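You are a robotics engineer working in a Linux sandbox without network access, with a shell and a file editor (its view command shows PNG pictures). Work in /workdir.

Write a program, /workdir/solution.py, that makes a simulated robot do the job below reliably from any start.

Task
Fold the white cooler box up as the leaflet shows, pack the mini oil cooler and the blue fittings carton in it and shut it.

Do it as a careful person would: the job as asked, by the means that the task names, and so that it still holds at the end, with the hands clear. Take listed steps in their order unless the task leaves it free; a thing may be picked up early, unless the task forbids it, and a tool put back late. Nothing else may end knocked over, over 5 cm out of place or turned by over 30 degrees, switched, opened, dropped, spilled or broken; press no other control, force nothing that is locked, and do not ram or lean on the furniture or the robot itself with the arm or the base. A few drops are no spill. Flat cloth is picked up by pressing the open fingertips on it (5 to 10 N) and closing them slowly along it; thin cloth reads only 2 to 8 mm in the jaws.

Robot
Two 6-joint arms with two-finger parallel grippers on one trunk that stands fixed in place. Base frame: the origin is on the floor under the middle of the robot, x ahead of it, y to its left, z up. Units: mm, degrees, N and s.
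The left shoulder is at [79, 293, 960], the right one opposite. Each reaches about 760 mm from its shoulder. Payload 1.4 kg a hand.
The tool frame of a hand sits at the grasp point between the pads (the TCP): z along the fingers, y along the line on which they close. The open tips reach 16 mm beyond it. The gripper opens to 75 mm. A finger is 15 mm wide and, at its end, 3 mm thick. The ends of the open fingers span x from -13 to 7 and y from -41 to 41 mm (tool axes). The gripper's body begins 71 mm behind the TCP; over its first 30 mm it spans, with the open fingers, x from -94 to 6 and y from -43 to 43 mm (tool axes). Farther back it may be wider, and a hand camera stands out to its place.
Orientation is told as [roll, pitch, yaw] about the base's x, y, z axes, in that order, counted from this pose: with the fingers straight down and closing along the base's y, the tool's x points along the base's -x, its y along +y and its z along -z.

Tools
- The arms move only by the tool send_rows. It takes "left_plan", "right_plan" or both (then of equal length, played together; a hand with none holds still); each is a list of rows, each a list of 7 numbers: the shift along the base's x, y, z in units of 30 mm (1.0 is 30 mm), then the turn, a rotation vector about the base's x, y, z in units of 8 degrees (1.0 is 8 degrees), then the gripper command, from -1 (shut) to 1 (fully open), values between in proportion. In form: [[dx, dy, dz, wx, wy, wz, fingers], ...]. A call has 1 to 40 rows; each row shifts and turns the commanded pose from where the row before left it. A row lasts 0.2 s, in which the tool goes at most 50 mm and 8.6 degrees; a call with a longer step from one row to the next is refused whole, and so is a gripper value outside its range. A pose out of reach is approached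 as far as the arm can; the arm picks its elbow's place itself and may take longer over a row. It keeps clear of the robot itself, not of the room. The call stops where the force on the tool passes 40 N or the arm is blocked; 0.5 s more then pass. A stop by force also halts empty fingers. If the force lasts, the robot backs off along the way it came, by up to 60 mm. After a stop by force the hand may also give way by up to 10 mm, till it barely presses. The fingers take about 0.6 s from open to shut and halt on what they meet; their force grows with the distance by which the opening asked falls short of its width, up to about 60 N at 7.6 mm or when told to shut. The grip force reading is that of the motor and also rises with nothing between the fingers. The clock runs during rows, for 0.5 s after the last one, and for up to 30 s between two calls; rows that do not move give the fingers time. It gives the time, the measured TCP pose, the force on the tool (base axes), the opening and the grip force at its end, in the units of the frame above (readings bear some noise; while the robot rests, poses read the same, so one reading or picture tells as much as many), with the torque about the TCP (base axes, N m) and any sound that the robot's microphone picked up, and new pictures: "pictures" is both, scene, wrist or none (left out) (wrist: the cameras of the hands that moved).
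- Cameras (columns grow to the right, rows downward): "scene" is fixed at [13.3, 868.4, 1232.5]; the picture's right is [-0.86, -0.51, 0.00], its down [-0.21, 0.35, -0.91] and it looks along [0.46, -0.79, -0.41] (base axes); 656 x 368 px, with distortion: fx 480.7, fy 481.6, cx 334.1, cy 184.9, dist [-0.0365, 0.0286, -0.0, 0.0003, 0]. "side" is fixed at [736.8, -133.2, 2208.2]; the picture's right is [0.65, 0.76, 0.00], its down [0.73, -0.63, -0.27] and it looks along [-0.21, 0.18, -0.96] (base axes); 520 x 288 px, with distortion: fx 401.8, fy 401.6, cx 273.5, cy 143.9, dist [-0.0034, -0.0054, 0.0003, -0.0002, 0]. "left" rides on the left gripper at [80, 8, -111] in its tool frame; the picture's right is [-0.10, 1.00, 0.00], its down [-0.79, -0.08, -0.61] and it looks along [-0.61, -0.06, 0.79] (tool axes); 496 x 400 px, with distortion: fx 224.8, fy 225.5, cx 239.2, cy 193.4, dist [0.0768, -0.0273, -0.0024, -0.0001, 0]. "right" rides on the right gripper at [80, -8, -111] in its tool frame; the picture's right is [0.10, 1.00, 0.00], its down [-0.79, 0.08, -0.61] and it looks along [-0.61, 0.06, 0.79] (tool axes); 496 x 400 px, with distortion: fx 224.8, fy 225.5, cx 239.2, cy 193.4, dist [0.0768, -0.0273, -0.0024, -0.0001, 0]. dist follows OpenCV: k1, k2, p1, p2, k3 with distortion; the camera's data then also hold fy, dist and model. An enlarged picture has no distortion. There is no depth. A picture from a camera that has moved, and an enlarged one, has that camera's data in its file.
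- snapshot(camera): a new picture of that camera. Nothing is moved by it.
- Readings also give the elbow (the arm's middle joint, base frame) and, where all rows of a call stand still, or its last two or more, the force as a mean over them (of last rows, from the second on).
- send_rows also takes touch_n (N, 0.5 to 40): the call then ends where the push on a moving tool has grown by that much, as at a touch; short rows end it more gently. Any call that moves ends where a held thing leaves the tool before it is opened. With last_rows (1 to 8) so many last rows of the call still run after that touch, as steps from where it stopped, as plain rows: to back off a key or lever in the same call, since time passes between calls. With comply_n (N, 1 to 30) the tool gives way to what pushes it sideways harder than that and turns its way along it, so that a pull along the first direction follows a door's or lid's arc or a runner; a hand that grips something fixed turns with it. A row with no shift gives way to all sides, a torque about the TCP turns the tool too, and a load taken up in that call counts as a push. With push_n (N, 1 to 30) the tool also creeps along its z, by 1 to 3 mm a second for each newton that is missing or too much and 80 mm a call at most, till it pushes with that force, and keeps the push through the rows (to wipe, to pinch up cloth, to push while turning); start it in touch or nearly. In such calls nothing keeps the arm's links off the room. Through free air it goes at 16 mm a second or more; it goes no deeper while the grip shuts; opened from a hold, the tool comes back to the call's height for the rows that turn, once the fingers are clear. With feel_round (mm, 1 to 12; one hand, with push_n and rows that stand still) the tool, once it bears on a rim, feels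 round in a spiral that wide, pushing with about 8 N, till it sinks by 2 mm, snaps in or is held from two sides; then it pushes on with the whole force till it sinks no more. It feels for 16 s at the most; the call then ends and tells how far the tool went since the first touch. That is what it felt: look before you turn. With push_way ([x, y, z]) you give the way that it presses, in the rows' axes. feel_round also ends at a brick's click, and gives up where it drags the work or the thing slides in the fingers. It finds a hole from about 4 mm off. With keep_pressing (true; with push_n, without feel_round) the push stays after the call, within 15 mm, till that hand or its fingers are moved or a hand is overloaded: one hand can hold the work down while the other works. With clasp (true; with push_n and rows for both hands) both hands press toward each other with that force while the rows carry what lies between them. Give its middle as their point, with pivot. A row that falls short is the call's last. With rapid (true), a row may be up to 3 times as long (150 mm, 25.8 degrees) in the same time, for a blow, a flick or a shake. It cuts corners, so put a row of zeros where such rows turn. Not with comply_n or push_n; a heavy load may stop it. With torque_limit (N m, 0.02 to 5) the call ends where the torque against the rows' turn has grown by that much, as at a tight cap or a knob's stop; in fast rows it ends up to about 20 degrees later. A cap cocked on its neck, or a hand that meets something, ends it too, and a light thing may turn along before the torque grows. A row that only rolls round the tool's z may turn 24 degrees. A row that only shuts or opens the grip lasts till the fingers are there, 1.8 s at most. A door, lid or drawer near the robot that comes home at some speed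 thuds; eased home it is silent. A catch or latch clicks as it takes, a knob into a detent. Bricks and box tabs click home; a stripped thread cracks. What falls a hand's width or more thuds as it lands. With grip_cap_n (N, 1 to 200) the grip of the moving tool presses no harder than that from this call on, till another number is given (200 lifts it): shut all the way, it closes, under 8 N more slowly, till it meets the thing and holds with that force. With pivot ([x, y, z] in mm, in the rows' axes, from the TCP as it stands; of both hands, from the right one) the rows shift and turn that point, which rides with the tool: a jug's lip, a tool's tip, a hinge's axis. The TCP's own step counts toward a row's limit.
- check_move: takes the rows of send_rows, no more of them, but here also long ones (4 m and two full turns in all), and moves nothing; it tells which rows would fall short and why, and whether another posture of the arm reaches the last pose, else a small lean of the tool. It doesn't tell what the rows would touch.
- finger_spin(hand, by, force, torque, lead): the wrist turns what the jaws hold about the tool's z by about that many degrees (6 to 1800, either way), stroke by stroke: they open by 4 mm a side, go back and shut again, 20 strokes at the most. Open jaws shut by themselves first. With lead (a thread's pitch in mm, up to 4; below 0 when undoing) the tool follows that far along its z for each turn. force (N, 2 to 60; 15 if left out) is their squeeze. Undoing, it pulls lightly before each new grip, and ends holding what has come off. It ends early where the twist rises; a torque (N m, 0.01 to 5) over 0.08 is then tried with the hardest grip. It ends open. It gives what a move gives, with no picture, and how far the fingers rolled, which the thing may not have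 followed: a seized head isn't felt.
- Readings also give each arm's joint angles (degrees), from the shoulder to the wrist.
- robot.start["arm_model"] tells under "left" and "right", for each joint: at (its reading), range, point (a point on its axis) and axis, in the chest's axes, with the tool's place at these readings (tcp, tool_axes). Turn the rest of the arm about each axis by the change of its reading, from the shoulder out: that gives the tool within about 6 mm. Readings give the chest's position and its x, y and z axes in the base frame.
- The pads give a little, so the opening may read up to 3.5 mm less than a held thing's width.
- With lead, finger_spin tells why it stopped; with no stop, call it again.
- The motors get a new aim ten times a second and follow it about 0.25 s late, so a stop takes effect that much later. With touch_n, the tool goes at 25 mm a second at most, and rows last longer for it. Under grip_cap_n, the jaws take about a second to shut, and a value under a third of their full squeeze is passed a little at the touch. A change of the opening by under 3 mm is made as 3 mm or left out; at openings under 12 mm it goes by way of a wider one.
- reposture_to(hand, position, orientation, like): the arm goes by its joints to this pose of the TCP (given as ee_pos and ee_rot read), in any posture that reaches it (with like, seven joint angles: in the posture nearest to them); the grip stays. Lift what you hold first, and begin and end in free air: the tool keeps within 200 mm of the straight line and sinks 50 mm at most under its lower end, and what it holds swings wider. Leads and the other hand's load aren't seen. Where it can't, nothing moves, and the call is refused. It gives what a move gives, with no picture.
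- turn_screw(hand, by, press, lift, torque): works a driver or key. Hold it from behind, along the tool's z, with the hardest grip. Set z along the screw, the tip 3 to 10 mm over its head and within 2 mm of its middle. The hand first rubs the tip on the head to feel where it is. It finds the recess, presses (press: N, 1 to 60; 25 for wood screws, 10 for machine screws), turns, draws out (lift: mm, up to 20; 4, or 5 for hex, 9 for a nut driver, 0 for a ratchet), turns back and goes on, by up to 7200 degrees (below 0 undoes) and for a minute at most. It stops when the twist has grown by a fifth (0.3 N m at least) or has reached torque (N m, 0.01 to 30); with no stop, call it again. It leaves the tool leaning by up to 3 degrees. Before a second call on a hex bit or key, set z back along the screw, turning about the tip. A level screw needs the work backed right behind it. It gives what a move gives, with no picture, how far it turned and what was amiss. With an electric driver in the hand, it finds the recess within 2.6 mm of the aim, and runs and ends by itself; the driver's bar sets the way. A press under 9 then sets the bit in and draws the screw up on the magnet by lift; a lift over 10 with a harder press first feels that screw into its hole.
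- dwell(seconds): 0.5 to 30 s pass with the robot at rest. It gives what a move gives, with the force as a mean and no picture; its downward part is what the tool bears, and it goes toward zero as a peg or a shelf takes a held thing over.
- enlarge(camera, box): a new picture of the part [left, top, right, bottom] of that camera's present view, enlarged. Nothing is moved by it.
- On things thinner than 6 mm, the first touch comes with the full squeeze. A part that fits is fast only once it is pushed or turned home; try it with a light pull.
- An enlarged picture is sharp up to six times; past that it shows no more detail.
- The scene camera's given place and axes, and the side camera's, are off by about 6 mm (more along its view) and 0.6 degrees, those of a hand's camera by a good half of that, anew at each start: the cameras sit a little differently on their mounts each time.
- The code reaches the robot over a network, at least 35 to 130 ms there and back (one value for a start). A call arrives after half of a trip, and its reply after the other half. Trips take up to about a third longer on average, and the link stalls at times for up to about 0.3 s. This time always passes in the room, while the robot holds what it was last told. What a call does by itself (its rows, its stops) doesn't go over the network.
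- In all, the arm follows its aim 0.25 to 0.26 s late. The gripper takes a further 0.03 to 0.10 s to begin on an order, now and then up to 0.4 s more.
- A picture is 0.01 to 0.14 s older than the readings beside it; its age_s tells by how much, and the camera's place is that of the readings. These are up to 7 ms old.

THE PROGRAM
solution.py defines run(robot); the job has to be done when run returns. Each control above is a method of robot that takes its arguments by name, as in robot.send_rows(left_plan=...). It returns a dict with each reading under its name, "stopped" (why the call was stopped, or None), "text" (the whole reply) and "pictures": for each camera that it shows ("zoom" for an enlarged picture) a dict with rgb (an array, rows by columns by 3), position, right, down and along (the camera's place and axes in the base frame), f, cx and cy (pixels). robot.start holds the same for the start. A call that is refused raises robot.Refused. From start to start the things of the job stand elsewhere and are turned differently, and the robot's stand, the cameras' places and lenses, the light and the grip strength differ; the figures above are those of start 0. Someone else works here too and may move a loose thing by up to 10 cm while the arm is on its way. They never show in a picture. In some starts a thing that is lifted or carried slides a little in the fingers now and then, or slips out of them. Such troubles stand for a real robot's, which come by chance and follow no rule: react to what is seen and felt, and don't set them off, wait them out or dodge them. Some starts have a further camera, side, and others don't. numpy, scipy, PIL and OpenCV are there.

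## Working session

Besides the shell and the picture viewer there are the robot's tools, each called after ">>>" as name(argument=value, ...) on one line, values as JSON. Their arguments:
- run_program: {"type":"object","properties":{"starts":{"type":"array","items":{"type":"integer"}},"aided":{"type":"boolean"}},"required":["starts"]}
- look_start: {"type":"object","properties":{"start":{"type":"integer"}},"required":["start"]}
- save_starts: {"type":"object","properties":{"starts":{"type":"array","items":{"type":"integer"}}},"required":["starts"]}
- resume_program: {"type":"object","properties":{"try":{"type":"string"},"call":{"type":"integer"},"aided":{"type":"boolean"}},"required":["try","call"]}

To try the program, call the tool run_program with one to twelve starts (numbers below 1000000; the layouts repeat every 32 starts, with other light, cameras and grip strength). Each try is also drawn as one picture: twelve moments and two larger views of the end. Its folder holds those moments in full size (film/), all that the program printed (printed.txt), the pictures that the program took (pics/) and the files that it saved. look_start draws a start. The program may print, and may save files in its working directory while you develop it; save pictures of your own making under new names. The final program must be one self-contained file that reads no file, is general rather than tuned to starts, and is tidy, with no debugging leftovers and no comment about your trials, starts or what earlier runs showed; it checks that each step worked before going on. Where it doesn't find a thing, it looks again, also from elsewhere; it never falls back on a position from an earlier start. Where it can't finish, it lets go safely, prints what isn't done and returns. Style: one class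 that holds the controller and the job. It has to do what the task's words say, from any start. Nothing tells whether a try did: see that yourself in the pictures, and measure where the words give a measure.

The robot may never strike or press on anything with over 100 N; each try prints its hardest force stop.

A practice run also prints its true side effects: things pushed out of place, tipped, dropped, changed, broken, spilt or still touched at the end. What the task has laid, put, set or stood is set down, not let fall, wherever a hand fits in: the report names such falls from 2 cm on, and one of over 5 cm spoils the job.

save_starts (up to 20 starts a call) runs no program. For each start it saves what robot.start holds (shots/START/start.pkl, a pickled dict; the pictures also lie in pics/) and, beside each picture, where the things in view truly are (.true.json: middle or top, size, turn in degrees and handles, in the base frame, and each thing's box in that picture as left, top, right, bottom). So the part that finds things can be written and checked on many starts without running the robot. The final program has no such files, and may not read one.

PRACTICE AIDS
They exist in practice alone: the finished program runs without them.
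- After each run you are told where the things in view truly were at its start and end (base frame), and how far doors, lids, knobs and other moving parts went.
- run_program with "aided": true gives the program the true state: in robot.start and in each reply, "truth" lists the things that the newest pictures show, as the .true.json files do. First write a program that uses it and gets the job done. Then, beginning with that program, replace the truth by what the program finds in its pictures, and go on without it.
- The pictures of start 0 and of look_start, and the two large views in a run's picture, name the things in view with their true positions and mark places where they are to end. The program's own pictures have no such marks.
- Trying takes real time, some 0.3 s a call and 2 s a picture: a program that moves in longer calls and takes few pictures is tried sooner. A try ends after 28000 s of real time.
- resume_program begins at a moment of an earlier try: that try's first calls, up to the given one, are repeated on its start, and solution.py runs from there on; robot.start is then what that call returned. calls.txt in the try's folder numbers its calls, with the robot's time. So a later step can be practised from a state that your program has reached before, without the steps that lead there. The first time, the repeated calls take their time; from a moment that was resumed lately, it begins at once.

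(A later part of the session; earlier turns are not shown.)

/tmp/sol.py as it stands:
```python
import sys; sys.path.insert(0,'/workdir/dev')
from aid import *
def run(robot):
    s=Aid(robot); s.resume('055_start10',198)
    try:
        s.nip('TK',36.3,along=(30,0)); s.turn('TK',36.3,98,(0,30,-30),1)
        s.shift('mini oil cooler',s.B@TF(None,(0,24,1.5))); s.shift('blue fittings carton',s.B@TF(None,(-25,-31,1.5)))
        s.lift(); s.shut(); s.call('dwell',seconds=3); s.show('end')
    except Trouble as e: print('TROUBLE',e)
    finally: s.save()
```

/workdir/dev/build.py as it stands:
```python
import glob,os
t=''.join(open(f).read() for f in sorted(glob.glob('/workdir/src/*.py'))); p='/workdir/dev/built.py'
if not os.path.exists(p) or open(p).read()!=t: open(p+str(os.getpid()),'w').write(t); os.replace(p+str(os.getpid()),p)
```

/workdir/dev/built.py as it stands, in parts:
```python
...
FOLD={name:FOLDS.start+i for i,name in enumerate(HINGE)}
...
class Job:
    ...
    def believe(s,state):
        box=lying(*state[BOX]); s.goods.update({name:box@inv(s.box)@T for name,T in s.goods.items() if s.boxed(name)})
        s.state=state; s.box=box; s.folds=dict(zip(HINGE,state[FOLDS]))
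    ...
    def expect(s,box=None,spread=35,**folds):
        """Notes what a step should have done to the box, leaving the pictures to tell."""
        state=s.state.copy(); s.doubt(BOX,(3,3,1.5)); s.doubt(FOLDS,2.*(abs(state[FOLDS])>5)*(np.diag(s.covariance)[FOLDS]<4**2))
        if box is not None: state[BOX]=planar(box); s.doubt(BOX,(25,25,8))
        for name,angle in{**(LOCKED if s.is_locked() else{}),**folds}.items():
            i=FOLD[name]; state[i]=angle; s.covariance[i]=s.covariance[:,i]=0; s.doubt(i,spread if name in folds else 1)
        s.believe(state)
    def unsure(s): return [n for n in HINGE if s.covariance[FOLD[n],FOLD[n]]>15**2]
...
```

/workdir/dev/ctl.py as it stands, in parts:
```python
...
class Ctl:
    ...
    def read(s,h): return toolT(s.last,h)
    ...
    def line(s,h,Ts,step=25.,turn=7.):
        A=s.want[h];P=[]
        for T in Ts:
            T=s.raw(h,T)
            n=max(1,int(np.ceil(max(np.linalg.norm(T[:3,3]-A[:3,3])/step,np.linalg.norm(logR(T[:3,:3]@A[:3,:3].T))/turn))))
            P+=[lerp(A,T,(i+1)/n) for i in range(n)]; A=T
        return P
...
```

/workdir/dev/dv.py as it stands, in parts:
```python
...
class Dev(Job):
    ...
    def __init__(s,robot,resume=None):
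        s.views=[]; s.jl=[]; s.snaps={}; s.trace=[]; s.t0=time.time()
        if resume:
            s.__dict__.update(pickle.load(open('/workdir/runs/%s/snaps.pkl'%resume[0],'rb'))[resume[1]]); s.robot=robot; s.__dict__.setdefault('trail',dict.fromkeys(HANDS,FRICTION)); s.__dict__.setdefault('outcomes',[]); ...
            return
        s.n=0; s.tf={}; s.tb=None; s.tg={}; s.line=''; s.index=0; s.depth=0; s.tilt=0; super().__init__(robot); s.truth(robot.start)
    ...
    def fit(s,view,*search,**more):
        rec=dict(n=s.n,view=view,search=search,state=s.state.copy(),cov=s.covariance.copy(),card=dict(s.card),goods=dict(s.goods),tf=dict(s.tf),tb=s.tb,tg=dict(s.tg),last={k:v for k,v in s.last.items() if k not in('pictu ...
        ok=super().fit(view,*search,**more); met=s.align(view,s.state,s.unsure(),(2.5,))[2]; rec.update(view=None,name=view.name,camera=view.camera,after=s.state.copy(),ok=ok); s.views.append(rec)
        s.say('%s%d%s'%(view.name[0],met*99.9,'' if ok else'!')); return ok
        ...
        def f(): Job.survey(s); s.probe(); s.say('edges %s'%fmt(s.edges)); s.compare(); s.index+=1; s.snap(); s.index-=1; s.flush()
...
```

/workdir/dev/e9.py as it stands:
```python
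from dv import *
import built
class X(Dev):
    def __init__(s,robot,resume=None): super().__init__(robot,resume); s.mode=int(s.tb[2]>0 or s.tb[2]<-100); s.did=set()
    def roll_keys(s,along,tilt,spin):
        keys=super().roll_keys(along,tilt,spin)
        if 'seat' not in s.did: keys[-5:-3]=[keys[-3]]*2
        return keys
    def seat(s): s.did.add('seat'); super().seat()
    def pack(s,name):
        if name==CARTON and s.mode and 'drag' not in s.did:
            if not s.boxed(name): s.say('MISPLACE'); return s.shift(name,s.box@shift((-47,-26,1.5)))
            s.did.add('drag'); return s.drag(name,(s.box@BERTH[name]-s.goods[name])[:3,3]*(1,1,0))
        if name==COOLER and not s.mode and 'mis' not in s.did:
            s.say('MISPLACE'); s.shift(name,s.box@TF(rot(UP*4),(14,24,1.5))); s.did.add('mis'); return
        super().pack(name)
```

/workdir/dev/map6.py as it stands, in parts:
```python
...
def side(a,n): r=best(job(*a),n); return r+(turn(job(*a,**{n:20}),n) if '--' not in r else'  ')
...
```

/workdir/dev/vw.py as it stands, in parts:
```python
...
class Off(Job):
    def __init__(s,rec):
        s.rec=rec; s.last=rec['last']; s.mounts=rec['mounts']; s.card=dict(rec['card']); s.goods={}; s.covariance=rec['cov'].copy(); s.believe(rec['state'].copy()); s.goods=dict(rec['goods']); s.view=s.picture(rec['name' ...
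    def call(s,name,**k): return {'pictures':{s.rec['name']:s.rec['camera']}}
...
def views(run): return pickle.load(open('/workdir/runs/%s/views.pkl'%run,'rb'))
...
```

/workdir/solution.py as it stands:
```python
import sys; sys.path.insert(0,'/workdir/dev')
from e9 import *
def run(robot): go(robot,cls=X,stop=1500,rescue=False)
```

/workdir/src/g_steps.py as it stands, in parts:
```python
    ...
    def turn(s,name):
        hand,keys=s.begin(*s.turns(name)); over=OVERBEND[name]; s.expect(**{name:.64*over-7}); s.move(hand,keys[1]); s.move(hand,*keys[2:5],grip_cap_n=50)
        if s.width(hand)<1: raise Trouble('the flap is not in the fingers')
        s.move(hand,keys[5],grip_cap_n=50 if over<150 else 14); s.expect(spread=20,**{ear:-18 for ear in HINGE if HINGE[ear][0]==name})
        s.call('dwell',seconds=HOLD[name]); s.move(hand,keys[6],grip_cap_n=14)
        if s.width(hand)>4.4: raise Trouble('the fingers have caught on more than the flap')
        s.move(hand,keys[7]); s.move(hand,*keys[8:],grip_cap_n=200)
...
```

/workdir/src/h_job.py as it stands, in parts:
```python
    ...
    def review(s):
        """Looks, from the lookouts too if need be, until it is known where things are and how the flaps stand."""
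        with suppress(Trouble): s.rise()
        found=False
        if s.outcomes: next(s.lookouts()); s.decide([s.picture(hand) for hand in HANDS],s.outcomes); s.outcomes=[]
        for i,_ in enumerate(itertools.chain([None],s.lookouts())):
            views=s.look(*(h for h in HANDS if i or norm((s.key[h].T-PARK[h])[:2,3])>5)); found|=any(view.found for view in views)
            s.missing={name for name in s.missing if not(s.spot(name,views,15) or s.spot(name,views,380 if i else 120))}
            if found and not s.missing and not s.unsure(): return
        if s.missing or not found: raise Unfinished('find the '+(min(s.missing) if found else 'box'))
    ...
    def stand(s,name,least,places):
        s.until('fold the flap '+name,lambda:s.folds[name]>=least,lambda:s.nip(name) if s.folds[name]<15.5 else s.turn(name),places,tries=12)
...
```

View /tmp/vw.png

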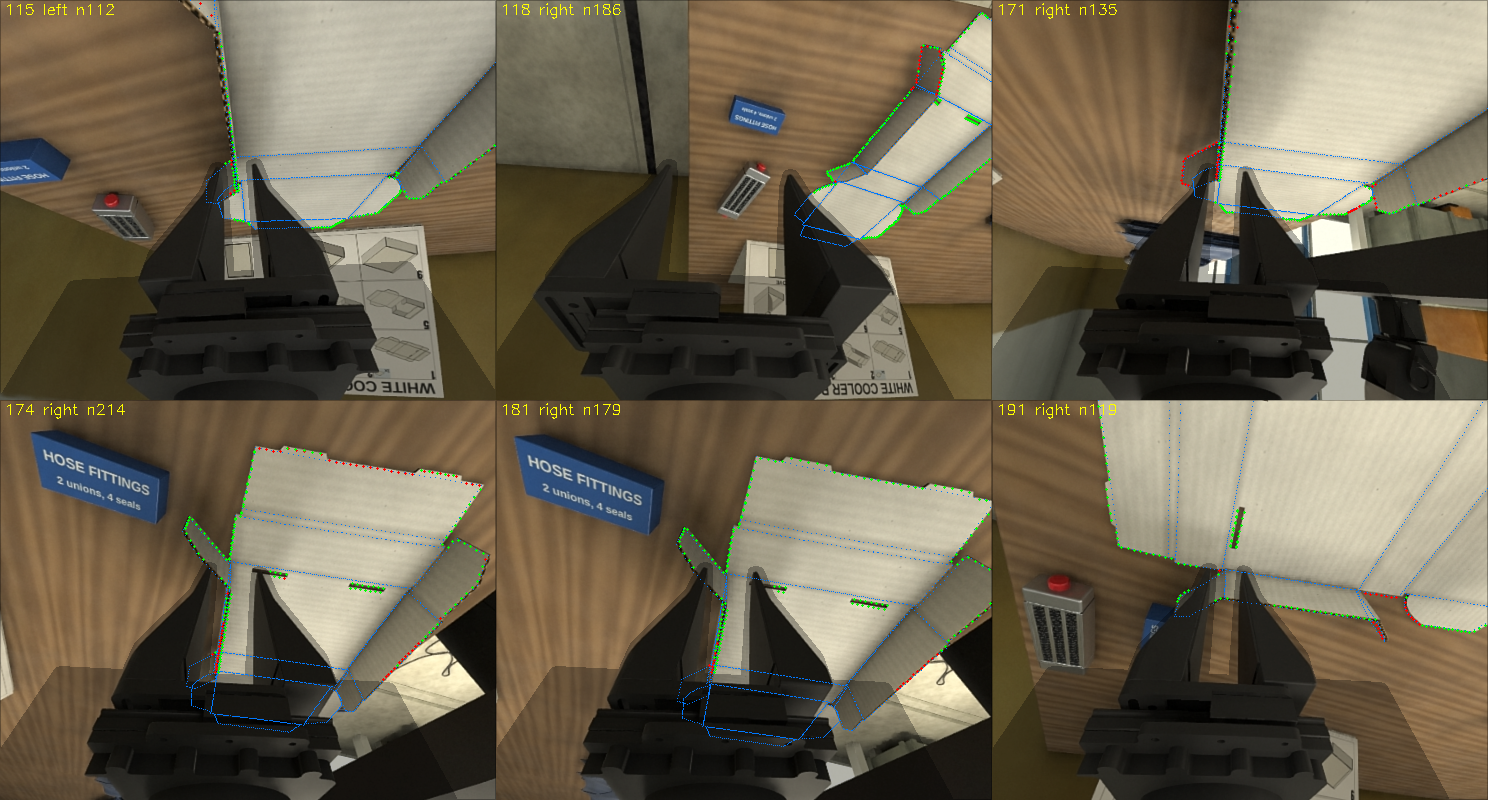

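```bash
cd /workdir; cat > /tmp/e4.py <<'EOF'
import sys; sys.path.insert(0,'dev'); from ed import *
sub('src/g_steps.py',("s.expect(spread=20,**{ear:-18 for","s.expect(spread=20,**{ear:-11 for"))
sub('src/h_job.py',("if found and not s.missing and not s.unsure(): return","if found and not s.missing and all(s.folds[name]<0 for name in s.unsure()): return"),
 ("until it is known where things are and how the flaps stand.","until it is known where things are and how the bent flaps stand."))
sub('dev/vw.py',("s.rec=rec; s.last","s.clicks=s.seated=0; s.rec=rec; s.last"))
sub('dev/dv.py',("s.__dict__.setdefault('outcomes',[]);","s.__dict__.setdefault('outcomes',[]); s.__dict__.setdefault('seated',0);"))
EOF
python3 /tmp/e4.py && python3 dev/build.py; cat > dev/v8.py <<'EOF'
"""ears after a side's turn: follow them through the views until the first ear step"""
from vw import *
import glob,time
from multiprocessing import Pool
def one(f):
    run=f.split('/')[-2]; V=views(run); open_=set(); done=set(); out=[]; cnt=Counter()
    for r in V:
        if r['state'][FOLD['RF']]>60: break
        for side in('RS','LS'):
            i=FOLD[side]
            if side not in done and r['cov'][i,i]>20**2 and r['state'][i]>80: done.add(side); open_|={side[0]+'F',side[0]+'B'}
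        if not open_: continue
        s=Off(r); st=s.state.copy()
        for e in open_: j=FOLD[e]; st[j]=-11; s.covariance[j]=s.covariance[:,j]=0; s.covariance[j,j]=400; cnt[e]+=1
        s.believe(st); s.fit(s.view,*r['search'])
        for e in sorted(open_):
            if e not in s.unsure(): open_.remove(e); out.append('%s%.0f%+.0f#%d'%(e,r['tf'][e],s.folds[e]-r['tf'][e],cnt[e]))
    return run+' '+' '.join(out)+' OPEN '+str(open_)
with Pool(2) as p:
    for o in p.imap(one,[f for f in sorted(glob.glob('/workdir/runs/0[78][0-9]_*/views.pkl')) if int(f.split('/')[-2][:3])>=79]): print(o,flush=True)
EOF
cd dev; OMP_NUM_THREADS=1 python3 v8.py 2>&1 | tail -50
```

```text
079_start3 LB-12+0#2 OPEN {'RF', 'RB', 'LF'}
079_start6 LB-5+1#1 RB-1+1#1 OPEN {'RF', 'LF'}
079_start8 LB-1-0#2 OPEN {'RF', 'RB', 'LF'}
080_start11 LB-15-0#2 RB-14+1#6 RF-13+1#8 OPEN {'LF'}
080_start12 RB-12-0#5 LB-21+1#2 RF-11+2#14 LF-20-2#7 OPEN set()
080_start3 LB-13+0#2 RB-11-1#1 LF-13-2#27 RF-10+1#19 OPEN set()
080_start8 LB-11-0#2 RB-12+2#3 LF-11-0#15 RF-12+1#6 OPEN set()
081_start10 RB-14-0#2 LB-14+0#1 LF-13-0#2 RF-14+1#11 OPEN set()
081_start11 LB-13-1#2 RB-14+0#5 RF-13+1#8 OPEN {'LF'}
081_start13 RF-13+0#1 RB-13-0#2 LB-7+1#1 LF-6+0#6 OPEN set()
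081_start4 RB-1+1#1 LB-13+0#8 RF-1+0#22 OPEN {'LF'}
082_start0 LB-5-0#2 LF-3+0#11 RB-44+1#2 RF-44+0#2 OPEN set()
082_start1 RB-12-1#2 LB-1+2#1 RF-12+1#11 LF-1+8#4 OPEN set()
082_start14 LB-13-0#2 RB-15-1#1 LF-13-0#17 RF-14+0#5 OPEN set()
082_start16 LB-9-0#4 LF-9-1#4 RB-43-3#2 RF-43+0#11 OPEN set()
```

```bash
cd /workdir; python3 --version; cat > dev/fmt.py <<'EOF'
"""dev/built.py -> tidy source.  fmt.py OUT"""
import ast,io,sys,tokenize,textwrap,keyword
sys.path.insert(0,'/workdir/dev'); import build
W=120; INF=(1e9,[])
class Group:
    def __init__(s,pre,o,nodes,c): s.pre,s.o,s.nodes,s.c=pre,o,nodes,c; s.t=None
class Atom:
    def __init__(s,pre,t,kind): s.pre,s.t,s.kind=pre,t,kind
def tree(line):
    stack=[[]]; opens=[]; end=0
    for tok in tokenize.generate_tokens(io.StringIO(line).readline):
        if not tok.string.strip(): continue
        pre=line[end:tok.start[1]]; end=tok.end[1]
        if tok.type==tokenize.OP and tok.string in'([{': opens.append((pre,tok.string)); stack.append([])
        elif tok.type==tokenize.OP and tok.string in')]}': nodes=stack.pop(); stack[-1].append(Group(*opens.pop(),nodes,tok.string))
        else: stack[-1].append(Atom(pre,tok.string,tok.type))
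    return stack[0]
def raw(nodes): return ''.join(n.pre+(n.t if n.t is not None else n.o+raw(n.nodes)+n.c) for n in nodes)
def text(nodes): return raw(nodes).lstrip()
LEVELS=[{'for'},{','},{'if','else'},{'or'},{'and'},{'<','>','<=','>=','==','!='},{'|'},{'&'},{'+','-'},{'*','/','@'}]
def parts_of(nodes):
    for level,ops in enumerate(LEVELS):
        cuts=[]; lam=0; seen=False
        for i,n in enumerate(nodes):
            if n.t=='lambda': lam+=1
            elif n.t==':' and lam: lam-=1
            elif lam: pass
            elif level==0:
                if i and(n.t=='for' or n.t=='if' and seen): cuts.append(i)
                seen|=n.t=='for'
            elif n.t==',' and level==1:
                if i+1<len(nodes) and nodes[0].t!='for': cuts.append(i+1)
            elif n.t in ops and i and i+1<len(nodes) and n.pre and nodes[i+1].pre: cuts.append(i)
        if cuts: return level,[nodes[a:b] for a,b in zip([0]+cuts,cuts+[len(nodes)])]
    return None,None
def layout(nodes,col,base,indent,tail):
    """col: where it starts; base: indent of the line it starts on; indent: of further lines, None outside brackets."""
    flat=text(nodes)
    if col+len(flat)+tail<=W: return 0,[flat]
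    best=INF; level,parts=parts_of(nodes) if indent is not None else(None,None)
    if parts:
        lines=[]; cost=0; fresh=True
        for i,part in enumerate(parts):
            t=tail*(i==len(parts)-1); s=text(part)
            if not fresh and (col if len(lines)==1 else 0)+len(lines[-1])+1+len(s)+t<=W: lines[-1]+=' '+s; continue
            c,sub=layout(part,indent if lines else col,indent if lines else base,indent+4*(level<2 or len(parts)>1),t)
            if not sub: cost=1e9; break
            cost+=1.4*c+(1+.06*level)*bool(lines); lines+=[' '*indent*bool(lines)+sub[0]]+sub[1:]; fresh=len(sub)>1
        if cost<best[0]: best=(cost,lines)
    for i,g in enumerate(nodes):
        if g.t is not None or not g.nodes: continue
        head=text(nodes[:i]+[Atom(g.pre,g.o,0)]); rest=g.c+raw(nodes[i+1:]); at=col+len(head); extra=(.9 if parts else 0)+.004*len(rest)+(.7 if g.o=='[' and i and not g.pre and nodes[i-1].t not in('=','*') else 0)
        if at>W: break
        if at<76:
            c,sub=layout(g.nodes,at,at,at,len(rest)+tail); c=c*(1+at/200)+extra
            if sub and c<best[0]: best=(c,[head+sub[0]]+sub[1:]); best[1][-1]+=rest
        if base+len(rest)+tail<=W and base+4<at:
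            c,sub=layout(g.nodes,base+4,base+4,base+4,0); c+=1.9+extra
            if sub and c<best[0]: best=(c,[head,' '*(base+4)+sub[0]]+sub[1:]+[' '*base+rest])
    return best
def wrap(line,ind):
    nodes=tree(line); options=[nodes]; first=nodes[0].t; eq=[i for i,n in enumerate(nodes) if n.t in('=','+=','-=','|=')]
    a,b=(1,-1) if first in('if','elif','while') else(1,None) if first in('return','yield') else(eq[-1]+1,None) if eq and first!='def' else(None,None)
    if a and len(nodes[a:b])>1 and parts_of(nodes[a:b])[1]:
        inner=nodes[a:b]; inner=[Group('',inner[0].o,inner[0].nodes,inner[0].c) if inner[0].t is None else Atom('',inner[0].t,0)]+inner[1:]
        options.append(nodes[:a]+[Group(' ','(',inner,')')]+(nodes[b:] if b else[]))
    rated=[layout(n,ind,ind,None,0) for n in options]; cost,lines=min(rated,key=lambda r:r[0]-(.45 if r is not rated[0] and rated[0][0] else 0))
    if not lines: print('TOO LONG',line[:80]); lines=[line]
    return [' '*ind+lines[0]]+lines[1:]
class Rename(ast.NodeTransformer):
    def visit_Name(s,n): n.id={'s':'self'}.get(n.id,n.id); return n
    def visit_arg(s,n): n.arg={'s':'self'}.get(n.arg,n.arg); return n
def main(out):
    src=open('/workdir/dev/built.py').read(); top=Rename().visit(ast.parse(src)); L=src.split('\n'); own={}; trailing={}; o=[]
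    for t in tokenize.generate_tokens(io.StringIO(src).readline):
        if t.type==tokenize.COMMENT: (own if t.line.lstrip().startswith('#') else trailing)[t.start[0]]=t.string
    def blank(n):
        while o and not o[-1]: o.pop()
        if o and not(o[-1].endswith(':') and not o[-1].lstrip().startswith('#')): o.extend(['']*n)
    def comments(line,ind):
        rows=sorted(k for k in own if k<line); paras=[]
        for k in rows:
            c=own.pop(k)[2:]
            if paras and k-1 in rows and not c.startswith('----'): paras[-1]+=' '+c
            else: paras.append(c)
        for p in paras:
            section=p.startswith('----'); blank(2 if section and not ind else 1); o.extend(textwrap.wrap(p,W,initial_indent=' '*ind+'# ',subsequent_indent=' '*ind+'# '))
            if section: o.append('')
        return paras and not paras[-1].startswith('----')
    def U(n): return ast.unparse(n)
    def header(n):
        c=type(n)(**{k:getattr(n,k) for k in n._fields if hasattr(n,k)}); c.body=[ast.Pass()]; c.orelse=[]; c.decorator_list=[]; c.lineno=1; return U(c).strip().split('\n')[0]
    def block(body,ind):
        for i,n in enumerate(body):
            isdef=isinstance(n,(ast.FunctionDef,ast.ClassDef)); gap=1 if ind else 2; line=min([n.lineno]+[d.lineno for d in getattr(n,'decorator_list',[])])
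            if isdef or i and isinstance(body[i-1],(ast.FunctionDef,ast.ClassDef)): blank(gap)
            elif not ind and i and(not L[line-2].strip() and body[i-1].end_lineno<line or i==1): blank(1)
            if not comments(line,ind) and isdef: blank(gap)
            if isinstance(n,ast.Expr) and isinstance(n.value,ast.Constant) and isinstance(n.value.value,str):
                paras=[' '.join(p.split()) for p in n.value.value.split('\n\n')]; pad=' '*ind
                if len(paras)==1 and ind+len(paras[0])+6<=W: o.append(pad+'"""%s"""'%paras[0])
                else:
                    for j,p in enumerate(paras): o.extend(['']*bool(j)+textwrap.wrap(p,W,initial_indent=pad+'"""'*(not j),subsequent_indent=pad))
                    o.append(pad+'"""')
            elif isinstance(n,ast.Try):
                o.append(' '*ind+'try:'); block(n.body,ind+4)
                for h in n.handlers: o.append(' '*ind+'except %s%s:'%(U(h.type),' as '+h.name if h.name else'')); block(h.body,ind+4)
                assert not n.orelse and not n.finalbody
            elif hasattr(n,'body'):
                for d in getattr(n,'decorator_list',[]): o.append(' '*ind+'@'+U(d))
                o.extend(wrap(header(n),ind)); block(n.body,ind+4)
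                while isinstance(n,ast.If) and len(n.orelse)==1 and isinstance(n.orelse[0],ast.If): n=n.orelse[0]; o.extend(wrap('el'+header(n),ind)); block(n.body,ind+4)
                if getattr(n,'orelse',None): o.append(' '*ind+'else:'); block(n.orelse,ind+4)
            else:
                t=U(n); v=getattr(n,'value',None)
                if isinstance(v,(ast.Yield,ast.YieldFrom)): v=v.value
                if isinstance(v,ast.Tuple) and len(v.elts)>1 and t.endswith(U(v)) and(not isinstance(n,ast.Assign) or isinstance(n.targets[0],ast.Tuple)): t=t[:-len(U(v))]+U(v)[1:-1]
                o.extend(wrap(t,ind))
                if n.end_lineno in trailing:
                    c=trailing.pop(n.end_lineno)
                    if len(o[-1])+2+len(c)<=W: o[-1]+='  '+c
                    else: o.insert(len(o)-1,' '*ind+c)
    block(top.body,0); res='\n'.join(o)+'\n'; assert not own and not trailing,(own,trailing)
    def strip(t):
        for n in ast.walk(t):
            if isinstance(n,ast.Expr) and isinstance(n.value,ast.Constant): n.value.value=''
        return ast.dump(t)
    assert strip(ast.parse(res))==strip(top); open(out,'w').write(res); print(len(o),'lines, widest',max(map(len,o)))
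main(sys.argv[1])
EOF
time python3 dev/fmt.py /tmp/sol.py; sed -n 1,30p /tmp/sol.py; grep -n "def nip_keys" /tmp/sol.py; awk '/def nip_keys/{f=1} f{print; n++} n>110{exit}' /tmp/sol.py
```

```text
Python 3.13.15
2230 lines, widest 120
"""Folds the flat blank into a box as its leaflet shows, packs the cooler and the carton, and shuts the lid.

Lengths are in mm, angles in degrees and forces in N. A pose is a 4 x 4 matrix. The box's own frame lies in the middle
of its base, with x towards its right side and y towards its lid.
"""

import itertools
import re
from collections import ChainMap, Counter
from contextlib import suppress
from functools import lru_cache, partial
from operator import itemgetter
from types import SimpleNamespace

import cv2
import numpy as np
from scipy.spatial.transform import Rotation


# ---- Geometry

UP = np.array([0, 0, 1.0])
ZERO = np.zeros(3)


def unit(v):
    v = np.asarray(v, float)
    return v / np.sqrt(v @ v)


1418:    def nip_keys(self, name, along, tilt, spin, top):
    def nip_keys(self, name, along, tilt, spin, top):
        """One fingertip presses beside a crease, the other's pad takes the lying flap by its edge and swings it up."""
        point, out, axis = self.crease_line(name, along * spin)
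        inset, press = 6, 22
        wide = flap_length(name) + inset + 7

        def key(angle, width, press=0, side=0, outer=0, up=0, **more):
            cos, sin = cos_sin(angle)
            R = axes(out * sin - UP * cos + axis * tan(tilt), spin * axis)
            contact = np.array([corner(R, -UP)[0],
                                -np.sign(R[:, 1] @ out) * (width / 2 + 1.5 + np.clip(angle / 5, -1.5, 1.5)), 16])
            return Key(pose(point - out * inset + UP * (up + 1.5), R, contact), -press * UP - side * out, width,
                       contact, moment=-axis * outer * width / 1000, **more)

        grip = partial(key, width=wide - 9, press=press, side=press * 0.22, shut=True, firm=True)
        return [key(-3, wide, up=12), key(-3, wide, 1.5, rows=4), key(-3, wide, press, outer=6, rows=3),
                grip(-3, outer=4, rows=6), grip(top / 2, outer=-4), grip(top, outer=-4),
                key(top, wide + 5, press, rows=2), key(top - 15, wide + 8, rows=2), key(0, wide + 8, up=35)]

    def nips(self, name):
        along, top = ({26: 0}, {42: 0, 34: 6}) if name == 'WT' else (spread(0.05, SPAN[name]), {50: 0, 42: 3, 34: 6})
        options = variants(self.nip_keys, name, along=along, tilt=spread(0.4, 7), spin=EITHER, top=top)
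        return options, [n for n in HINGE if name in chain(n) or (name == 'WT' and n in ('RF', 'LF'))]

    def nip(self, name):
        hand, keys = self.begin(*self.nips(name))
        self.expect(**{name: 20})
        if name == 'WT':
            self.expect(spread=5, IW=max(6, self.folds['IW']))
        self.move(hand, *keys[1:3])
        self.move(hand, *keys[3:6], grip_cap_n=11.5 if name == 'WT' else 13)
        self.call('dwell', seconds=3)
        self.move(hand, *keys[6:], grip_cap_n=200)

    def pinch_keys(self, name, along, tilt, spin, skew):
        """The keys that take a flap by its faces, and a maker of further ones that hold it at an angle to the table."""
        point, out, axis = crease(name)
        point = point + axis * along
        out, axis = self.box_way(*out), self.box_way(*axis)
        length = flap_length(name)
        hinge = lambda front: at(self.box @ panel(name, {**self.folds, 'FW': front}), point)
        start = sum((self.folds[n] for n in chain('IW' if name == 'WT' else name)))
        first = max(start + skew * (start < 50), 40)
        headroom = hinge(self.folds['FW'])[2] + length * cos_sin(start)[1] - TABLE - 6
        depth = min(length * 0.75 - 13.7, headroom / cos_sin(first)[1])
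        cos, sin = cos_sin(first - start)

        def key(angle, width=3, force=ZERO, back=0, off=0, lag=0, front=self.folds['FW'], **more):
            c, n = cos_sin(angle)
            flap = out * c + UP * n
            fingers = -rot(-axis * lag) @ flap
            R = axes(fingers + axis * tan(tilt), spin * axis)
            contact = corner(R, fingers) * (1, 0, 1)
            return Key(pose(hinge(front) + flap * (length * cos - depth + back) + (UP * c - out * n) * off, R, contact),
                       force, width, contact, shut=width == 3, **more)

        return [key(first, 22, back=depth + 6, off=6.5 - length * sin), key(first, 22, off=6.5 - length * sin, rows=4),
                key(first, rows=5)], first, key

    def turn_keys(self, name, **posture):
        """A flap is bent beyond the angle that it is to keep."""
        entry, first, key = self.pinch_keys(name, **posture)
        over = OVERBEND[name]
        rest = 0.64 * over - 5
        far = min(over, 142)
        last = min(over, 154)
        press = -3 * UP
        return [*entry, *(key(angle, force=press) for angle in np.linspace(first, far - 4, 3)[1:]),
                key(last, force=-PRESS[name] * UP, lag=last - far, rows=5), key(far - 8, force=press, rows=3),
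                key(rest, force=press), key(rest, 20, rows=2), key(rest, 20, back=30)]

    def pinches(self, make, name, **more):
        options = variants(make, name, along=spread(0.05, SPAN[name]), tilt=spread(0.2, 12, 22, 30, 37), spin=EITHER,
                           skew={15: 0, 28: 2.6}, **more)
        return options, [n for n in HINGE if name in chain(n) or n in chain(name)]

    def turns(self, name):
        return self.pinches(self.turn_keys, name)

    def turn(self, name):
        hand, keys = self.begin(*self.turns(name))
        over = OVERBEND[name]
        self.expect(**{name: 0.64 * over - 7})
        self.move(hand, keys[1])
        self.move(hand, *keys[2:5], grip_cap_n=50)
        if self.width(hand) < 1:
            raise Trouble('the flap is not in the fingers')
        self.move(hand, keys[5], grip_cap_n=50 if over < 150 else 14)
        self.expect(spread=20, **{ear: -11 for ear in HINGE if HINGE[ear][0] == name})
        self.call('dwell', seconds=HOLD[name])
        self.move(hand, keys[6], grip_cap_n=14)
        if self.width(hand) > 4.4:
            raise Trouble('the fingers have caught on more than the flap')
        self.move(hand, keys[7])
        self.move(hand, *keys[8:], grip_cap_n=200)

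    def hoist_keys(self, name, top, **posture):
        """The front wall is drawn up by the inner wall."""
        entry, first, key = self.pinch_keys(name, **posture)
        start, ahead = self.folds['FW'], self.folds['WT'] + self.folds['IW']
        rest = 0.62 * top - 7

        def up(front):
            cos, sin = cos_sin(front)
            return key(max(first, front + ahead + 3), force=self.box_way(0, sin, cos) * 3.5, front=front, rows=3)

        return [*entry, *map(up, np.linspace(start, top, 4)[1:]), key(rest + ahead, front=rest, rows=3),
                key(rest + ahead, 20, front=rest, rows=2), key(rest + ahead, 20, back=32, front=rest)]

    def base_pins(self, swept):
        return partial(self.pins_on, [(0, 30), (40, 30), (-40, 30), (0, 10)], 22, swept)
real	0m1.301s
user	0m1.239s
sys	0m0.056s
```

```bash
cd /workdir; python3 - <<'EOF'
import sys; sys.path.insert(0,'dev'); from ed import *
sub('dev/fmt.py',("nodes=stack.pop(); stack[-1]","nodes=bare(stack.pop(),opens[-1]); stack[-1]"),
("def tree(line):","def bare(nodes,opened):\n    g=nodes[0] if len(nodes)==1 else None\n    return g.nodes if g and opened[1]=='(' and g.t is None and g.o=='(' and any(n.t=='for' for n in g.nodes) else nodes\ndef tree(line):"))
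EOF
python3 dev/fmt.py /tmp/sol.py; grep -c "((" /tmp/sol.py; printf "import sys; sys.path.insert(0,'/workdir/dev')\nfrom dv import *\ndef run(robot): go(robot,stop=1500,rescue=False)\n" > solution.py; cd dev; OMP_NUM_THREADS=1 timeout 500 python3 dry2.py 16 2 2>&1 | cut -c1-900
```

```text
2230 lines, widest 120
62
multiprocessing.pool.RemoteTraceback: 
"""
Traceback (most recent call last):
  File "/workdir/dev/dry2.py", line 69, in one
    R=Fake(n); R.gap=R.plat=R.furn=99; s=R.job=Dry(R); s.n=n; s.furniture=np.array([[2000,0,0.]]); t=time.time()
                                               ~~~^^^
  File "/workdir/dev/built.py", line 383, in __init__
    s.commanded,s.key,s.pins={},{},{}; s.lag={h:np.zeros(6) for h in HANDS}; s.trail=dict.fromkeys(HANDS,FRICTION); s.load=None; s.anchor(*HANDS)
                                                                                                                                 ~~~~~~~~^^^^^^^^
  File "/workdir/dev/built.py", line 581, in anchor
    s.commanded[hand]=tool_pose(s.last,hand); s.key[hand]=Key(s.true_pose(hand),width=s.width(hand))
                                                                                      ~~~~~~~^^^^^^
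  File "/workdir/dev/dry2.py", line 61, in width
    def width(s,h): return 3 if s.key[h].shut and s.key[h].width<10 else super().width(h)
                                ~~~~~^^^
KeyError: 'left'
"""

The above exception was the direct cause of the following exception:

Traceback (most recent call last):
  File "/workdir/dev/dry2.py", line 75, in <module>
    for o in p.imap(one,map(int,sys.argv[1:])): print(o,flush=True)
             ~~~~~~^^^^^^^^^^^^^^^^^^^^^^^^^^^
KeyError: 'left'
```

```bash
cd /workdir/dev; sed -i '/def width(s,h): return 3/d' dry2.py; OMP_NUM_THREADS=1 timeout 500 python3 dry2.py 16 2 2>&1 | tail -12| cut -c1-900
```

```text
16: >(380, 215, -105) >(375, 215, -80) shiftmi:L7 NOROOM-slide slide nipLS:L0 turnLS:L0 >(380, 215, -105) carry:L0 nipRS:L0 turnRS:L2 >(352, 35, 9) shiftmi:R7 shiftbl:R4 carry:R2 earRF:R0 earLF:R4 earLB:R0 earRB:L0 nipWT:R2 hoistWT:R4 roll:R1 seat:L0 shiftmi:R7 shiftbl:R4 >(528, 70, 54) carry:L1 nipRW:L0 turnRW:L6 nipLW:L0 turnLW:L3 nipTK:L6 turnTK:L6 >(410, 50, 10) carry:R0 liftTK:L2 push:L0 tuck:R1 stop:L0 | 315 calls 128 pics sim 752 cpu 60
2: >(380, 215, -105) >(375, 215, -80) shiftbl:L0 slide nipLS:L0 turnLS:L0 >(380, 215, -105) carry:L0 nipRS:L0 turnRS:L2 >(352, 35, 9) shiftmi:R4 shiftbl:R4 carry:R2 earRF:R0 earLF:R4 earLB:R0 earRB:L0 nipWT:R2 hoistWT:R4 roll:R1 seat:L0 shiftmi:R4 shiftbl:R4 >(528, 70, 54) carry:L1 nipRW:L0 turnRW:L6 nipLW:L0 turnLW:L3 nipTK:L6 turnTK:L6 >(410, 50, 10) carry:R0 liftTK:L2 push:L0 tuck:R1 stop:L0 | 310 calls 124 pics sim 734 cpu 58
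```

>>> run_program(starts=[0,16,11,2], aided=true)

```text
start 0: the program ran to its end; ended at 1139 s after 687 calls; force stops 0; side effects: none; picture: runs/083_start0/film.png
truly, at the start (base frame, mm): white cooler box middle [494.0, 169.0, 741.0], turned -20.0 degrees; mini oil cooler middle [511.0, -96.0, 753.0], turned -24.0 degrees; white cooler box inside top [494.0, 171.0, 743.0], turned -20.0 degrees; blue fittings carton middle [360.0, -95.0, 753.0], turned -100.0 degrees; white cooler box left side middle [387.0, 209.0, 741.0], turned to 0.0 degrees (shut 90.0, open 0.0); white cooler box left front ear middle [353.0, 118.0, 741.0], turned to -0.0 degrees (shut 90.0, open 0.0); white cooler box left back ear middle [419.0, 296.0, 741.0], turned to 0.0 degrees (shut 90.0, open 0.0); white cooler box front wall middle [461.0, 81.0, 741.0], turned to -0.0 degrees (shut 90.0, open 0.0); white cooler box wall top middle [452.0, 56.0, 741.0], turned to -0.0 degrees (shut 90.0, open 0.0); white cooler box inner wall middle [443.0, 33.0, 741.0], turned to 0.0 degrees (shut 90.0, open 0.0); white cooler box back wall middle [526.0, 258.0, 741.0], turned to -0.0 degrees (shut 90.0, open 0.0); white cooler box left lid wing middle [461.0, 380.0, 741.0], turned to 0.0 degrees (shut 90.0, open 0.0); white cooler box right side middle [601.0, 130.0, 741.0], turned to 0.0 degrees (shut 90.0, open 0.0); white cooler box right front ear middle [567.0, 39.0, 741.0], turned to -0.0 degrees (shut 90.0, open 0.0); white cooler box lid middle [557.0, 341.0, 741.0], turned to 0.0 degrees (shut 90.0, open 0.0); white cooler box right back ear middle [633.0, 218.0, 741.0], turned to 0.0 degrees (shut 90.0, open 0.0)
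truly, at the end (base frame, mm): white cooler box middle [356.0, 42.0, 741.0], turned 12.0 degrees; mini oil cooler middle [513.0, -179.0, 753.0], turned 3.0 degrees; white cooler box inside top [355.0, 44.0, 743.0], turned 12.0 degrees; blue fittings carton middle [352.0, -182.0, 753.0], turned -179.0 degrees; white cooler box inner wall middle [372.0, -35.0, 792.0], turned to 62.4 degrees (shut 90.0, open 0.0); white cooler box wall top middle [377.0, -55.0, 780.0], turned to 42.3 degrees (shut 90.0, open 0.0); white cooler box left back ear middle [277.0, 97.0, 763.0], turned to 86.3 degrees (shut 90.0, open 0.0); white cooler box right back ear middle [405.0, 125.0, 763.0], turned to 85.2 degrees (shut 90.0, open 0.0); white cooler box back wall middle [336.0, 134.0, 742.0], turned to 0.1 degrees (shut 90.0, open 0.0); white cooler box lid middle [317.0, 221.0, 742.0], turned to -0.1 degrees (shut 90.0, open 0.0); white cooler box left front ear middle [309.0, -38.0, 763.0], turned to 88.6 degrees (shut 90.0, open 0.0); white cooler box front wall middle [374.0, -41.0, 759.0], turned to 51.4 degrees (shut 90.0, open 0.0); white cooler box left lid wing middle [215.0, 202.0, 742.0], turned to 0.1 degrees (shut 90.0, open 0.0); white cooler box left side middle [267.0, 23.0, 764.0], turned to 92.0 degrees (shut 90.0, open 0.0); white cooler box right lid wing middle [418.0, 246.0, 742.0], turned to 0.2 degrees (shut 90.0, open 0.0); white cooler box lid flap middle [299.0, 304.0, 742.0], turned to 0.1 degrees (shut 90.0, open 0.0)
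truly, parts that move: white cooler box left side turns from 90 (shut) to 0 (open) degrees: 0 at the start, 0 to 162.1 on the way, 92 at the end; white cooler box left front ear turns from 90 (shut) to 0 (open) degrees: -0 at the start, -77.2 to 151.6 on the way, 88.6 at the end; white cooler box left back ear turns from 90 (shut) to 0 (open) degrees: 0 at the start, -77.6 to 151.8 on the way, 86.3 at the end; white cooler box front wall turns from 90 (shut) to 0 (open) degrees: -0 at the start, -0.3 to 90.6 on the way, 51.4 at the end; white cooler box wall top turns from 90 (shut) to 0 (open) degrees: -0 at the start, -0.1 to 97.8 on the way, 42.3 at the end; white cooler box inner wall turns from 90 (shut) to 0 (open) degrees: 0 at the start, 0 to 109.8 on the way, 62.4 at the end; white cooler box back wall turns from 90 (shut) to 0 (open) degrees: -0 at the start, -3 to 1 on the way, 0.1 at the end; white cooler box left lid wing turns from 90 (shut) to 0 (open) degrees: 0 at the start, -0.1 to 0.1 on the way, 0.1 at the end
 UNFINISHED Unfinished('lock the front wall') t1133 real 2143

start 16: the program ran to its end; ended at 945 s after 611 calls; force stops 0; side effects: none; picture: runs/083_start16/film.png
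truly, at the start (base frame, mm): white cooler box middle [476.0, 266.0, 741.0], turned -44.0 degrees; mini oil cooler middle [638.0, 54.0, 753.0], turned 161.0 degrees; white cooler box inside top [477.0, 267.0, 743.0], turned -44.0 degrees; blue fittings carton middle [484.0, -6.0, 753.0], turned 121.0 degrees; white cooler box left front ear middle [327.0, 276.0, 741.0], turned to -0.0 degrees (shut 90.0, open 0.0); white cooler box wall top middle [392.0, 179.0, 741.0], turned to -0.0 degrees (shut 90.0, open 0.0); white cooler box inner wall middle [375.0, 161.0, 741.0], turned to 0.0 degrees (shut 90.0, open 0.0); white cooler box front wall middle [410.0, 198.0, 741.0], turned to -0.0 degrees (shut 90.0, open 0.0); white cooler box left side middle [394.0, 345.0, 741.0], turned to 0.0 degrees (shut 90.0, open 0.0); white cooler box left back ear middle [459.0, 412.0, 741.0], turned to 0.0 degrees (shut 90.0, open 0.0); white cooler box right front ear middle [491.0, 117.0, 741.0], turned to -0.0 degrees (shut 90.0, open 0.0); white cooler box back wall middle [542.0, 333.0, 741.0], turned to -0.0 degrees (shut 90.0, open 0.0); white cooler box right side middle [558.0, 186.0, 741.0], turned to 0.0 degrees (shut 90.0, open 0.0); white cooler box left lid wing middle [531.0, 472.0, 741.0], turned to 0.0 degrees (shut 90.0, open 0.0); white cooler box right back ear middle [623.0, 254.0, 741.0], turned to 0.0 degrees (shut 90.0, open 0.0); white cooler box lid middle [604.0, 397.0, 741.0], turned to 0.0 degrees (shut 90.0, open 0.0)
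truly, at the end (base frame, mm): white cooler box middle [416.0, 12.0, 741.0], turned 11.0 degrees; mini oil cooler middle [417.0, 17.0, 756.0], turned -168.0 degrees; white cooler box inside top [416.0, 13.0, 743.0], turned 11.0 degrees; blue fittings carton middle [407.0, -27.0, 756.0], turned 12.0 degrees; white cooler box lid flap middle [392.0, 131.0, 906.0], turned to 52.0 degrees (shut 90.0, open 0.0); white cooler box left lid wing middle [312.0, 100.0, 832.0], turned to 96.6 degrees (shut 90.0, open 0.0); white cooler box lid middle [392.0, 132.0, 827.0], turned to 54.6 degrees (shut 90.0, open 0.0); white cooler box right lid wing middle [478.0, 133.0, 832.0], turned to 97.0 degrees (shut 90.0, open 0.0); white cooler box left front ear middle [368.0, -68.0, 764.0], turned to 89.6 degrees (shut 90.0, open 0.0); white cooler box left back ear middle [338.0, 67.0, 764.0], turned to 87.3 degrees (shut 90.0, open 0.0); white cooler box wall top middle [430.0, -56.0, 787.0], turned to 86.7 degrees (shut 90.0, open 0.0); white cooler box back wall middle [398.0, 102.0, 751.0], turned to 26.0 degrees (shut 90.0, open 0.0); white cooler box front wall middle [430.0, -59.0, 764.0], turned to 89.4 degrees (shut 90.0, open 0.0); white cooler box inner wall middle [429.0, -52.0, 765.0], turned to 92.4 degrees (shut 90.0, open 0.0); white cooler box left side middle [326.0, -6.0, 764.0], turned to 89.9 degrees (shut 90.0, open 0.0); white cooler box right back ear middle [467.0, 95.0, 764.0], turned to 83.2 degrees (shut 90.0, open 0.0)
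truly, parts that move: white cooler box left front ear turns from 90 (shut) to 0 (open) degrees: -0 at the start, -21.1 to 151.3 on the way, 89.6 at the end; white cooler box wall top turns from 90 (shut) to 0 (open) degrees: -0 at the start, -0.1 to 97.6 on the way, 86.7 at the end; white cooler box inner wall turns from 90 (shut) to 0 (open) degrees: 0 at the start, 0 to 108.4 on the way, 92.4 at the end; white cooler box front wall turns from 90 (shut) to 0 (open) degrees: -0 at the start, -0.4 to 91 on the way, 89.4 at the end; white cooler box left side turns from 90 (shut) to 0 (open) degrees: 0 at the start, 0 to 145.4 on the way, 89.9 at the end; white cooler box left back ear turns from 90 (shut) to 0 (open) degrees: 0 at the start, -21.5 to 150.7 on the way, 87.3 at the end; white cooler box right front ear turns from 90 (shut) to 0 (open) degrees: -0 at the start, -32.8 to 150.3 on the way, 89.6 at the end; white cooler box back wall turns from 90 (shut) to 0 (open) degrees: -0 at the start, -0.8 to 55.1 on the way, 26 at the end
 UNFINISHED Unfinished('pack the blue fittings carton') t897 real 1789

start 11: the program ran to its end; ended at 266 s after 163 calls; force stops 0; side effects: none; picture: runs/083_start11/film.png
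truly, at the start (base frame, mm): white cooler box middle [401.0, 101.0, 741.0], turned -122.0 degrees; mini oil cooler middle [316.0, -157.0, 753.0], turned 82.0 degrees; white cooler box inside top [403.0, 100.0, 743.0], turned -122.0 degrees; blue fittings carton middle [491.0, -129.0, 753.0], turned -38.0 degrees; white cooler box front wall middle [321.0, 150.0, 741.0], turned to -0.0 degrees (shut 90.0, open 0.0); white cooler box wall top middle [299.0, 164.0, 741.0], turned to -0.0 degrees (shut 90.0, open 0.0); white cooler box inner wall middle [277.0, 177.0, 741.0], turned to -0.0 degrees (shut 90.0, open 0.0); white cooler box left front ear middle [379.0, 249.0, 741.0], turned to -0.0 degrees (shut 90.0, open 0.0); white cooler box left side middle [461.0, 198.0, 741.0], turned to 0.0 degrees (shut 90.0, open 0.0); white cooler box right front ear middle [259.0, 54.0, 741.0], turned to -0.0 degrees (shut 90.0, open 0.0); white cooler box right back ear middle [422.0, -45.0, 741.0], turned to 0.0 degrees (shut 90.0, open 0.0); white cooler box right side middle [342.0, 4.0, 741.0], turned to 0.0 degrees (shut 90.0, open 0.0); white cooler box back wall middle [482.0, 51.0, 741.0], turned to -0.0 degrees (shut 90.0, open 0.0); white cooler box right lid wing middle [505.0, -85.0, 741.0], turned to 0.0 degrees (shut 90.0, open 0.0); white cooler box left back ear middle [541.0, 149.0, 741.0], turned to 0.0 degrees (shut 90.0, open 0.0); white cooler box lid middle [558.0, 5.0, 741.0], turned to -0.0 degrees (shut 90.0, open 0.0)
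truly, at the end (base frame, mm): white cooler box middle [373.0, 212.0, 741.0], turned -104.0 degrees; mini oil cooler middle [328.0, -74.0, 753.0], turned 82.0 degrees; white cooler box inside top [375.0, 212.0, 743.0], turned -104.0 degrees; blue fittings carton middle [490.0, -215.0, 753.0], turned 0.0 degrees; white cooler box right front ear middle [256.0, 138.0, 764.0], turned to -18.0 degrees (shut 90.0, open 0.0); white cooler box right side middle [351.0, 123.0, 764.0], turned to 89.7 degrees (shut 90.0, open 0.0); white cooler box front wall middle [282.0, 235.0, 742.0], turned to 0.1 degrees (shut 90.0, open 0.0); white cooler box wall top middle [257.0, 242.0, 742.0], turned to -0.0 degrees (shut 90.0, open 0.0); white cooler box inner wall middle [232.0, 248.0, 742.0], turned to -0.0 degrees (shut 90.0, open 0.0); white cooler box left front ear middle [305.0, 332.0, 764.0], turned to -13.1 degrees (shut 90.0, open 0.0); white cooler box left side middle [396.0, 302.0, 764.0], turned to 86.6 degrees (shut 90.0, open 0.0); white cooler box right back ear middle [438.0, 93.0, 764.0], turned to -18.4 degrees (shut 90.0, open 0.0); white cooler box back wall middle [465.0, 189.0, 742.0], turned to 0.0 degrees (shut 90.0, open 0.0); white cooler box left back ear middle [488.0, 285.0, 764.0], turned to -13.3 degrees (shut 90.0, open 0.0); white cooler box lid middle [551.0, 167.0, 742.0], turned to -0.0 degrees (shut 90.0, open 0.0); white cooler box right lid wing middle [528.0, 65.0, 742.0], turned to 0.1 degrees (shut 90.0, open 0.0)
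truly, parts that move: white cooler box front wall turns from 90 (shut) to 0 (open) degrees: -0 at the start, -0 to 0.4 on the way, 0.1 at the end; white cooler box wall top turns from 90 (shut) to 0 (open) degrees: -0 at the start, -0 to -0 on the way, -0 at the end; white cooler box inner wall turns from 90 (shut) to 0 (open) degrees: -0 at the start, -0 to -0 on the way, -0 at the end; white cooler box left front ear turns from 90 (shut) to 0 (open) degrees: -0 at the start, -27.8 to 0.2 on the way, -13.1 at the end; white cooler box left side turns from 90 (shut) to 0 (open) degrees: 0 at the start, 0 to 147.9 on the way, 86.6 at the end; white cooler box right front ear turns from 90 (shut) to 0 (open) degrees: -0 at the start, -36.3 to 0.3 on the way, -18 at the end; white cooler box right back ear turns from 90 (shut) to 0 (open) degrees: 0 at the start, -36.9 to 0.4 on the way, -18.4 at the end; white cooler box right side turns from 90 (shut) to 0 (open) degrees: 0 at the start, 0 to 150.2 on the way, 89.7 at the end
 UNFINISHED Unfinished('move the mini oil cooler aside') t266 real 497

start 2: the program ran to its end; ended at 1261 s after 754 calls; force stops 0; side effects: none; picture: runs/083_start2/film.png
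truly, at the start (base frame, mm): white cooler box middle [399.0, 226.0, 741.0], turned -40.0 degrees; mini oil cooler middle [420.0, -91.0, 753.0], turned 22.0 degrees; white cooler box inside top [400.0, 227.0, 743.0], turned -40.0 degrees; blue fittings carton middle [328.0, 9.0, 753.0], turned 11.0 degrees; white cooler box left side middle [312.0, 300.0, 741.0], turned to 0.0 degrees (shut 90.0, open 0.0); white cooler box left front ear middle [249.0, 226.0, 741.0], turned to -0.0 degrees (shut 90.0, open 0.0); white cooler box left back ear middle [372.0, 371.0, 741.0], turned to 0.0 degrees (shut 90.0, open 0.0); white cooler box front wall middle [337.0, 154.0, 741.0], turned to -0.0 degrees (shut 90.0, open 0.0); white cooler box wall top middle [321.0, 134.0, 741.0], turned to -0.0 degrees (shut 90.0, open 0.0); white cooler box inner wall middle [304.0, 115.0, 741.0], turned to 0.0 degrees (shut 90.0, open 0.0); white cooler box back wall middle [460.0, 297.0, 741.0], turned to -0.0 degrees (shut 90.0, open 0.0); white cooler box left lid wing middle [440.0, 435.0, 741.0], turned to 0.0 degrees (shut 90.0, open 0.0); white cooler box right side middle [485.0, 152.0, 741.0], turned to 0.0 degrees (shut 90.0, open 0.0); white cooler box right front ear middle [423.0, 78.0, 741.0], turned to -0.0 degrees (shut 90.0, open 0.0); white cooler box lid middle [517.0, 365.0, 741.0], turned to 0.0 degrees (shut 90.0, open 0.0); white cooler box right back ear middle [546.0, 223.0, 741.0], turned to 0.0 degrees (shut 90.0, open 0.0)
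truly, at the end (base frame, mm): white cooler box middle [357.0, 41.0, 742.0], turned 9.0 degrees; mini oil cooler middle [594.0, -153.0, 753.0], turned 0.0 degrees; white cooler box inside top [357.0, 43.0, 743.0], turned 9.0 degrees; blue fittings carton middle [430.0, -182.0, 753.0], turned -2.0 degrees; white cooler box right lid wing middle [429.0, 242.0, 742.0], turned to 0.2 degrees (shut 90.0, open 0.0); white cooler box lid flap middle [313.0, 305.0, 742.0], turned to 0.2 degrees (shut 90.0, open 0.0); white cooler box lid middle [327.0, 222.0, 742.0], turned to -0.1 degrees (shut 90.0, open 0.0); white cooler box right back ear middle [410.0, 121.0, 763.0], turned to 85.5 degrees (shut 90.0, open 0.0); white cooler box back wall middle [342.0, 134.0, 742.0], turned to 0.1 degrees (shut 90.0, open 0.0); white cooler box left lid wing middle [224.0, 208.0, 742.0], turned to 0.2 degrees (shut 90.0, open 0.0); white cooler box left back ear middle [280.0, 99.0, 764.0], turned to 86.5 degrees (shut 90.0, open 0.0); white cooler box inner wall middle [373.0, -56.0, 785.0], turned to 59.5 degrees (shut 90.0, open 0.0); white cooler box wall top middle [375.0, -70.0, 766.0], turned to 44.2 degrees (shut 90.0, open 0.0); white cooler box right side middle [447.0, 56.0, 764.0], turned to 91.8 degrees (shut 90.0, open 0.0); white cooler box front wall middle [372.0, -49.0, 752.0], turned to 27.5 degrees (shut 90.0, open 0.0); white cooler box left front ear middle [305.0, -36.0, 765.0], turned to 90.7 degrees (shut 90.0, open 0.0)
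truly, parts that move: white cooler box left side turns from 90 (shut) to 0 (open) degrees: 0 at the start, 0 to 147.9 on the way, 88.7 at the end; white cooler box left front ear turns from 90 (shut) to 0 (open) degrees: -0 at the start, -27.8 to 152.9 on the way, 90.7 at the end; white cooler box left back ear turns from 90 (shut) to 0 (open) degrees: 0 at the start, -27.8 to 151.2 on the way, 86.5 at the end; white cooler box front wall turns from 90 (shut) to 0 (open) degrees: -0 at the start, -0.3 to 90.6 on the way, 27.5 at the end; white cooler box wall top turns from 90 (shut) to 0 (open) degrees: -0 at the start, -0 to 98.1 on the way, 44.2 at the end; white cooler box inner wall turns from 90 (shut) to 0 (open) degrees: 0 at the start, 0 to 109.6 on the way, 59.5 at the end; white cooler box back wall turns from 90 (shut) to 0 (open) degrees: -0 at the start, -1.1 to 0.7 on the way, 0.1 at the end; white cooler box left lid wing turns from 90 (shut) to 0 (open) degrees: 0 at the start, -0.1 to 0.3 on the way, 0.2 at the end
 UNFINISHED Unfinished('lock the front wall') t1260 real 2327
```

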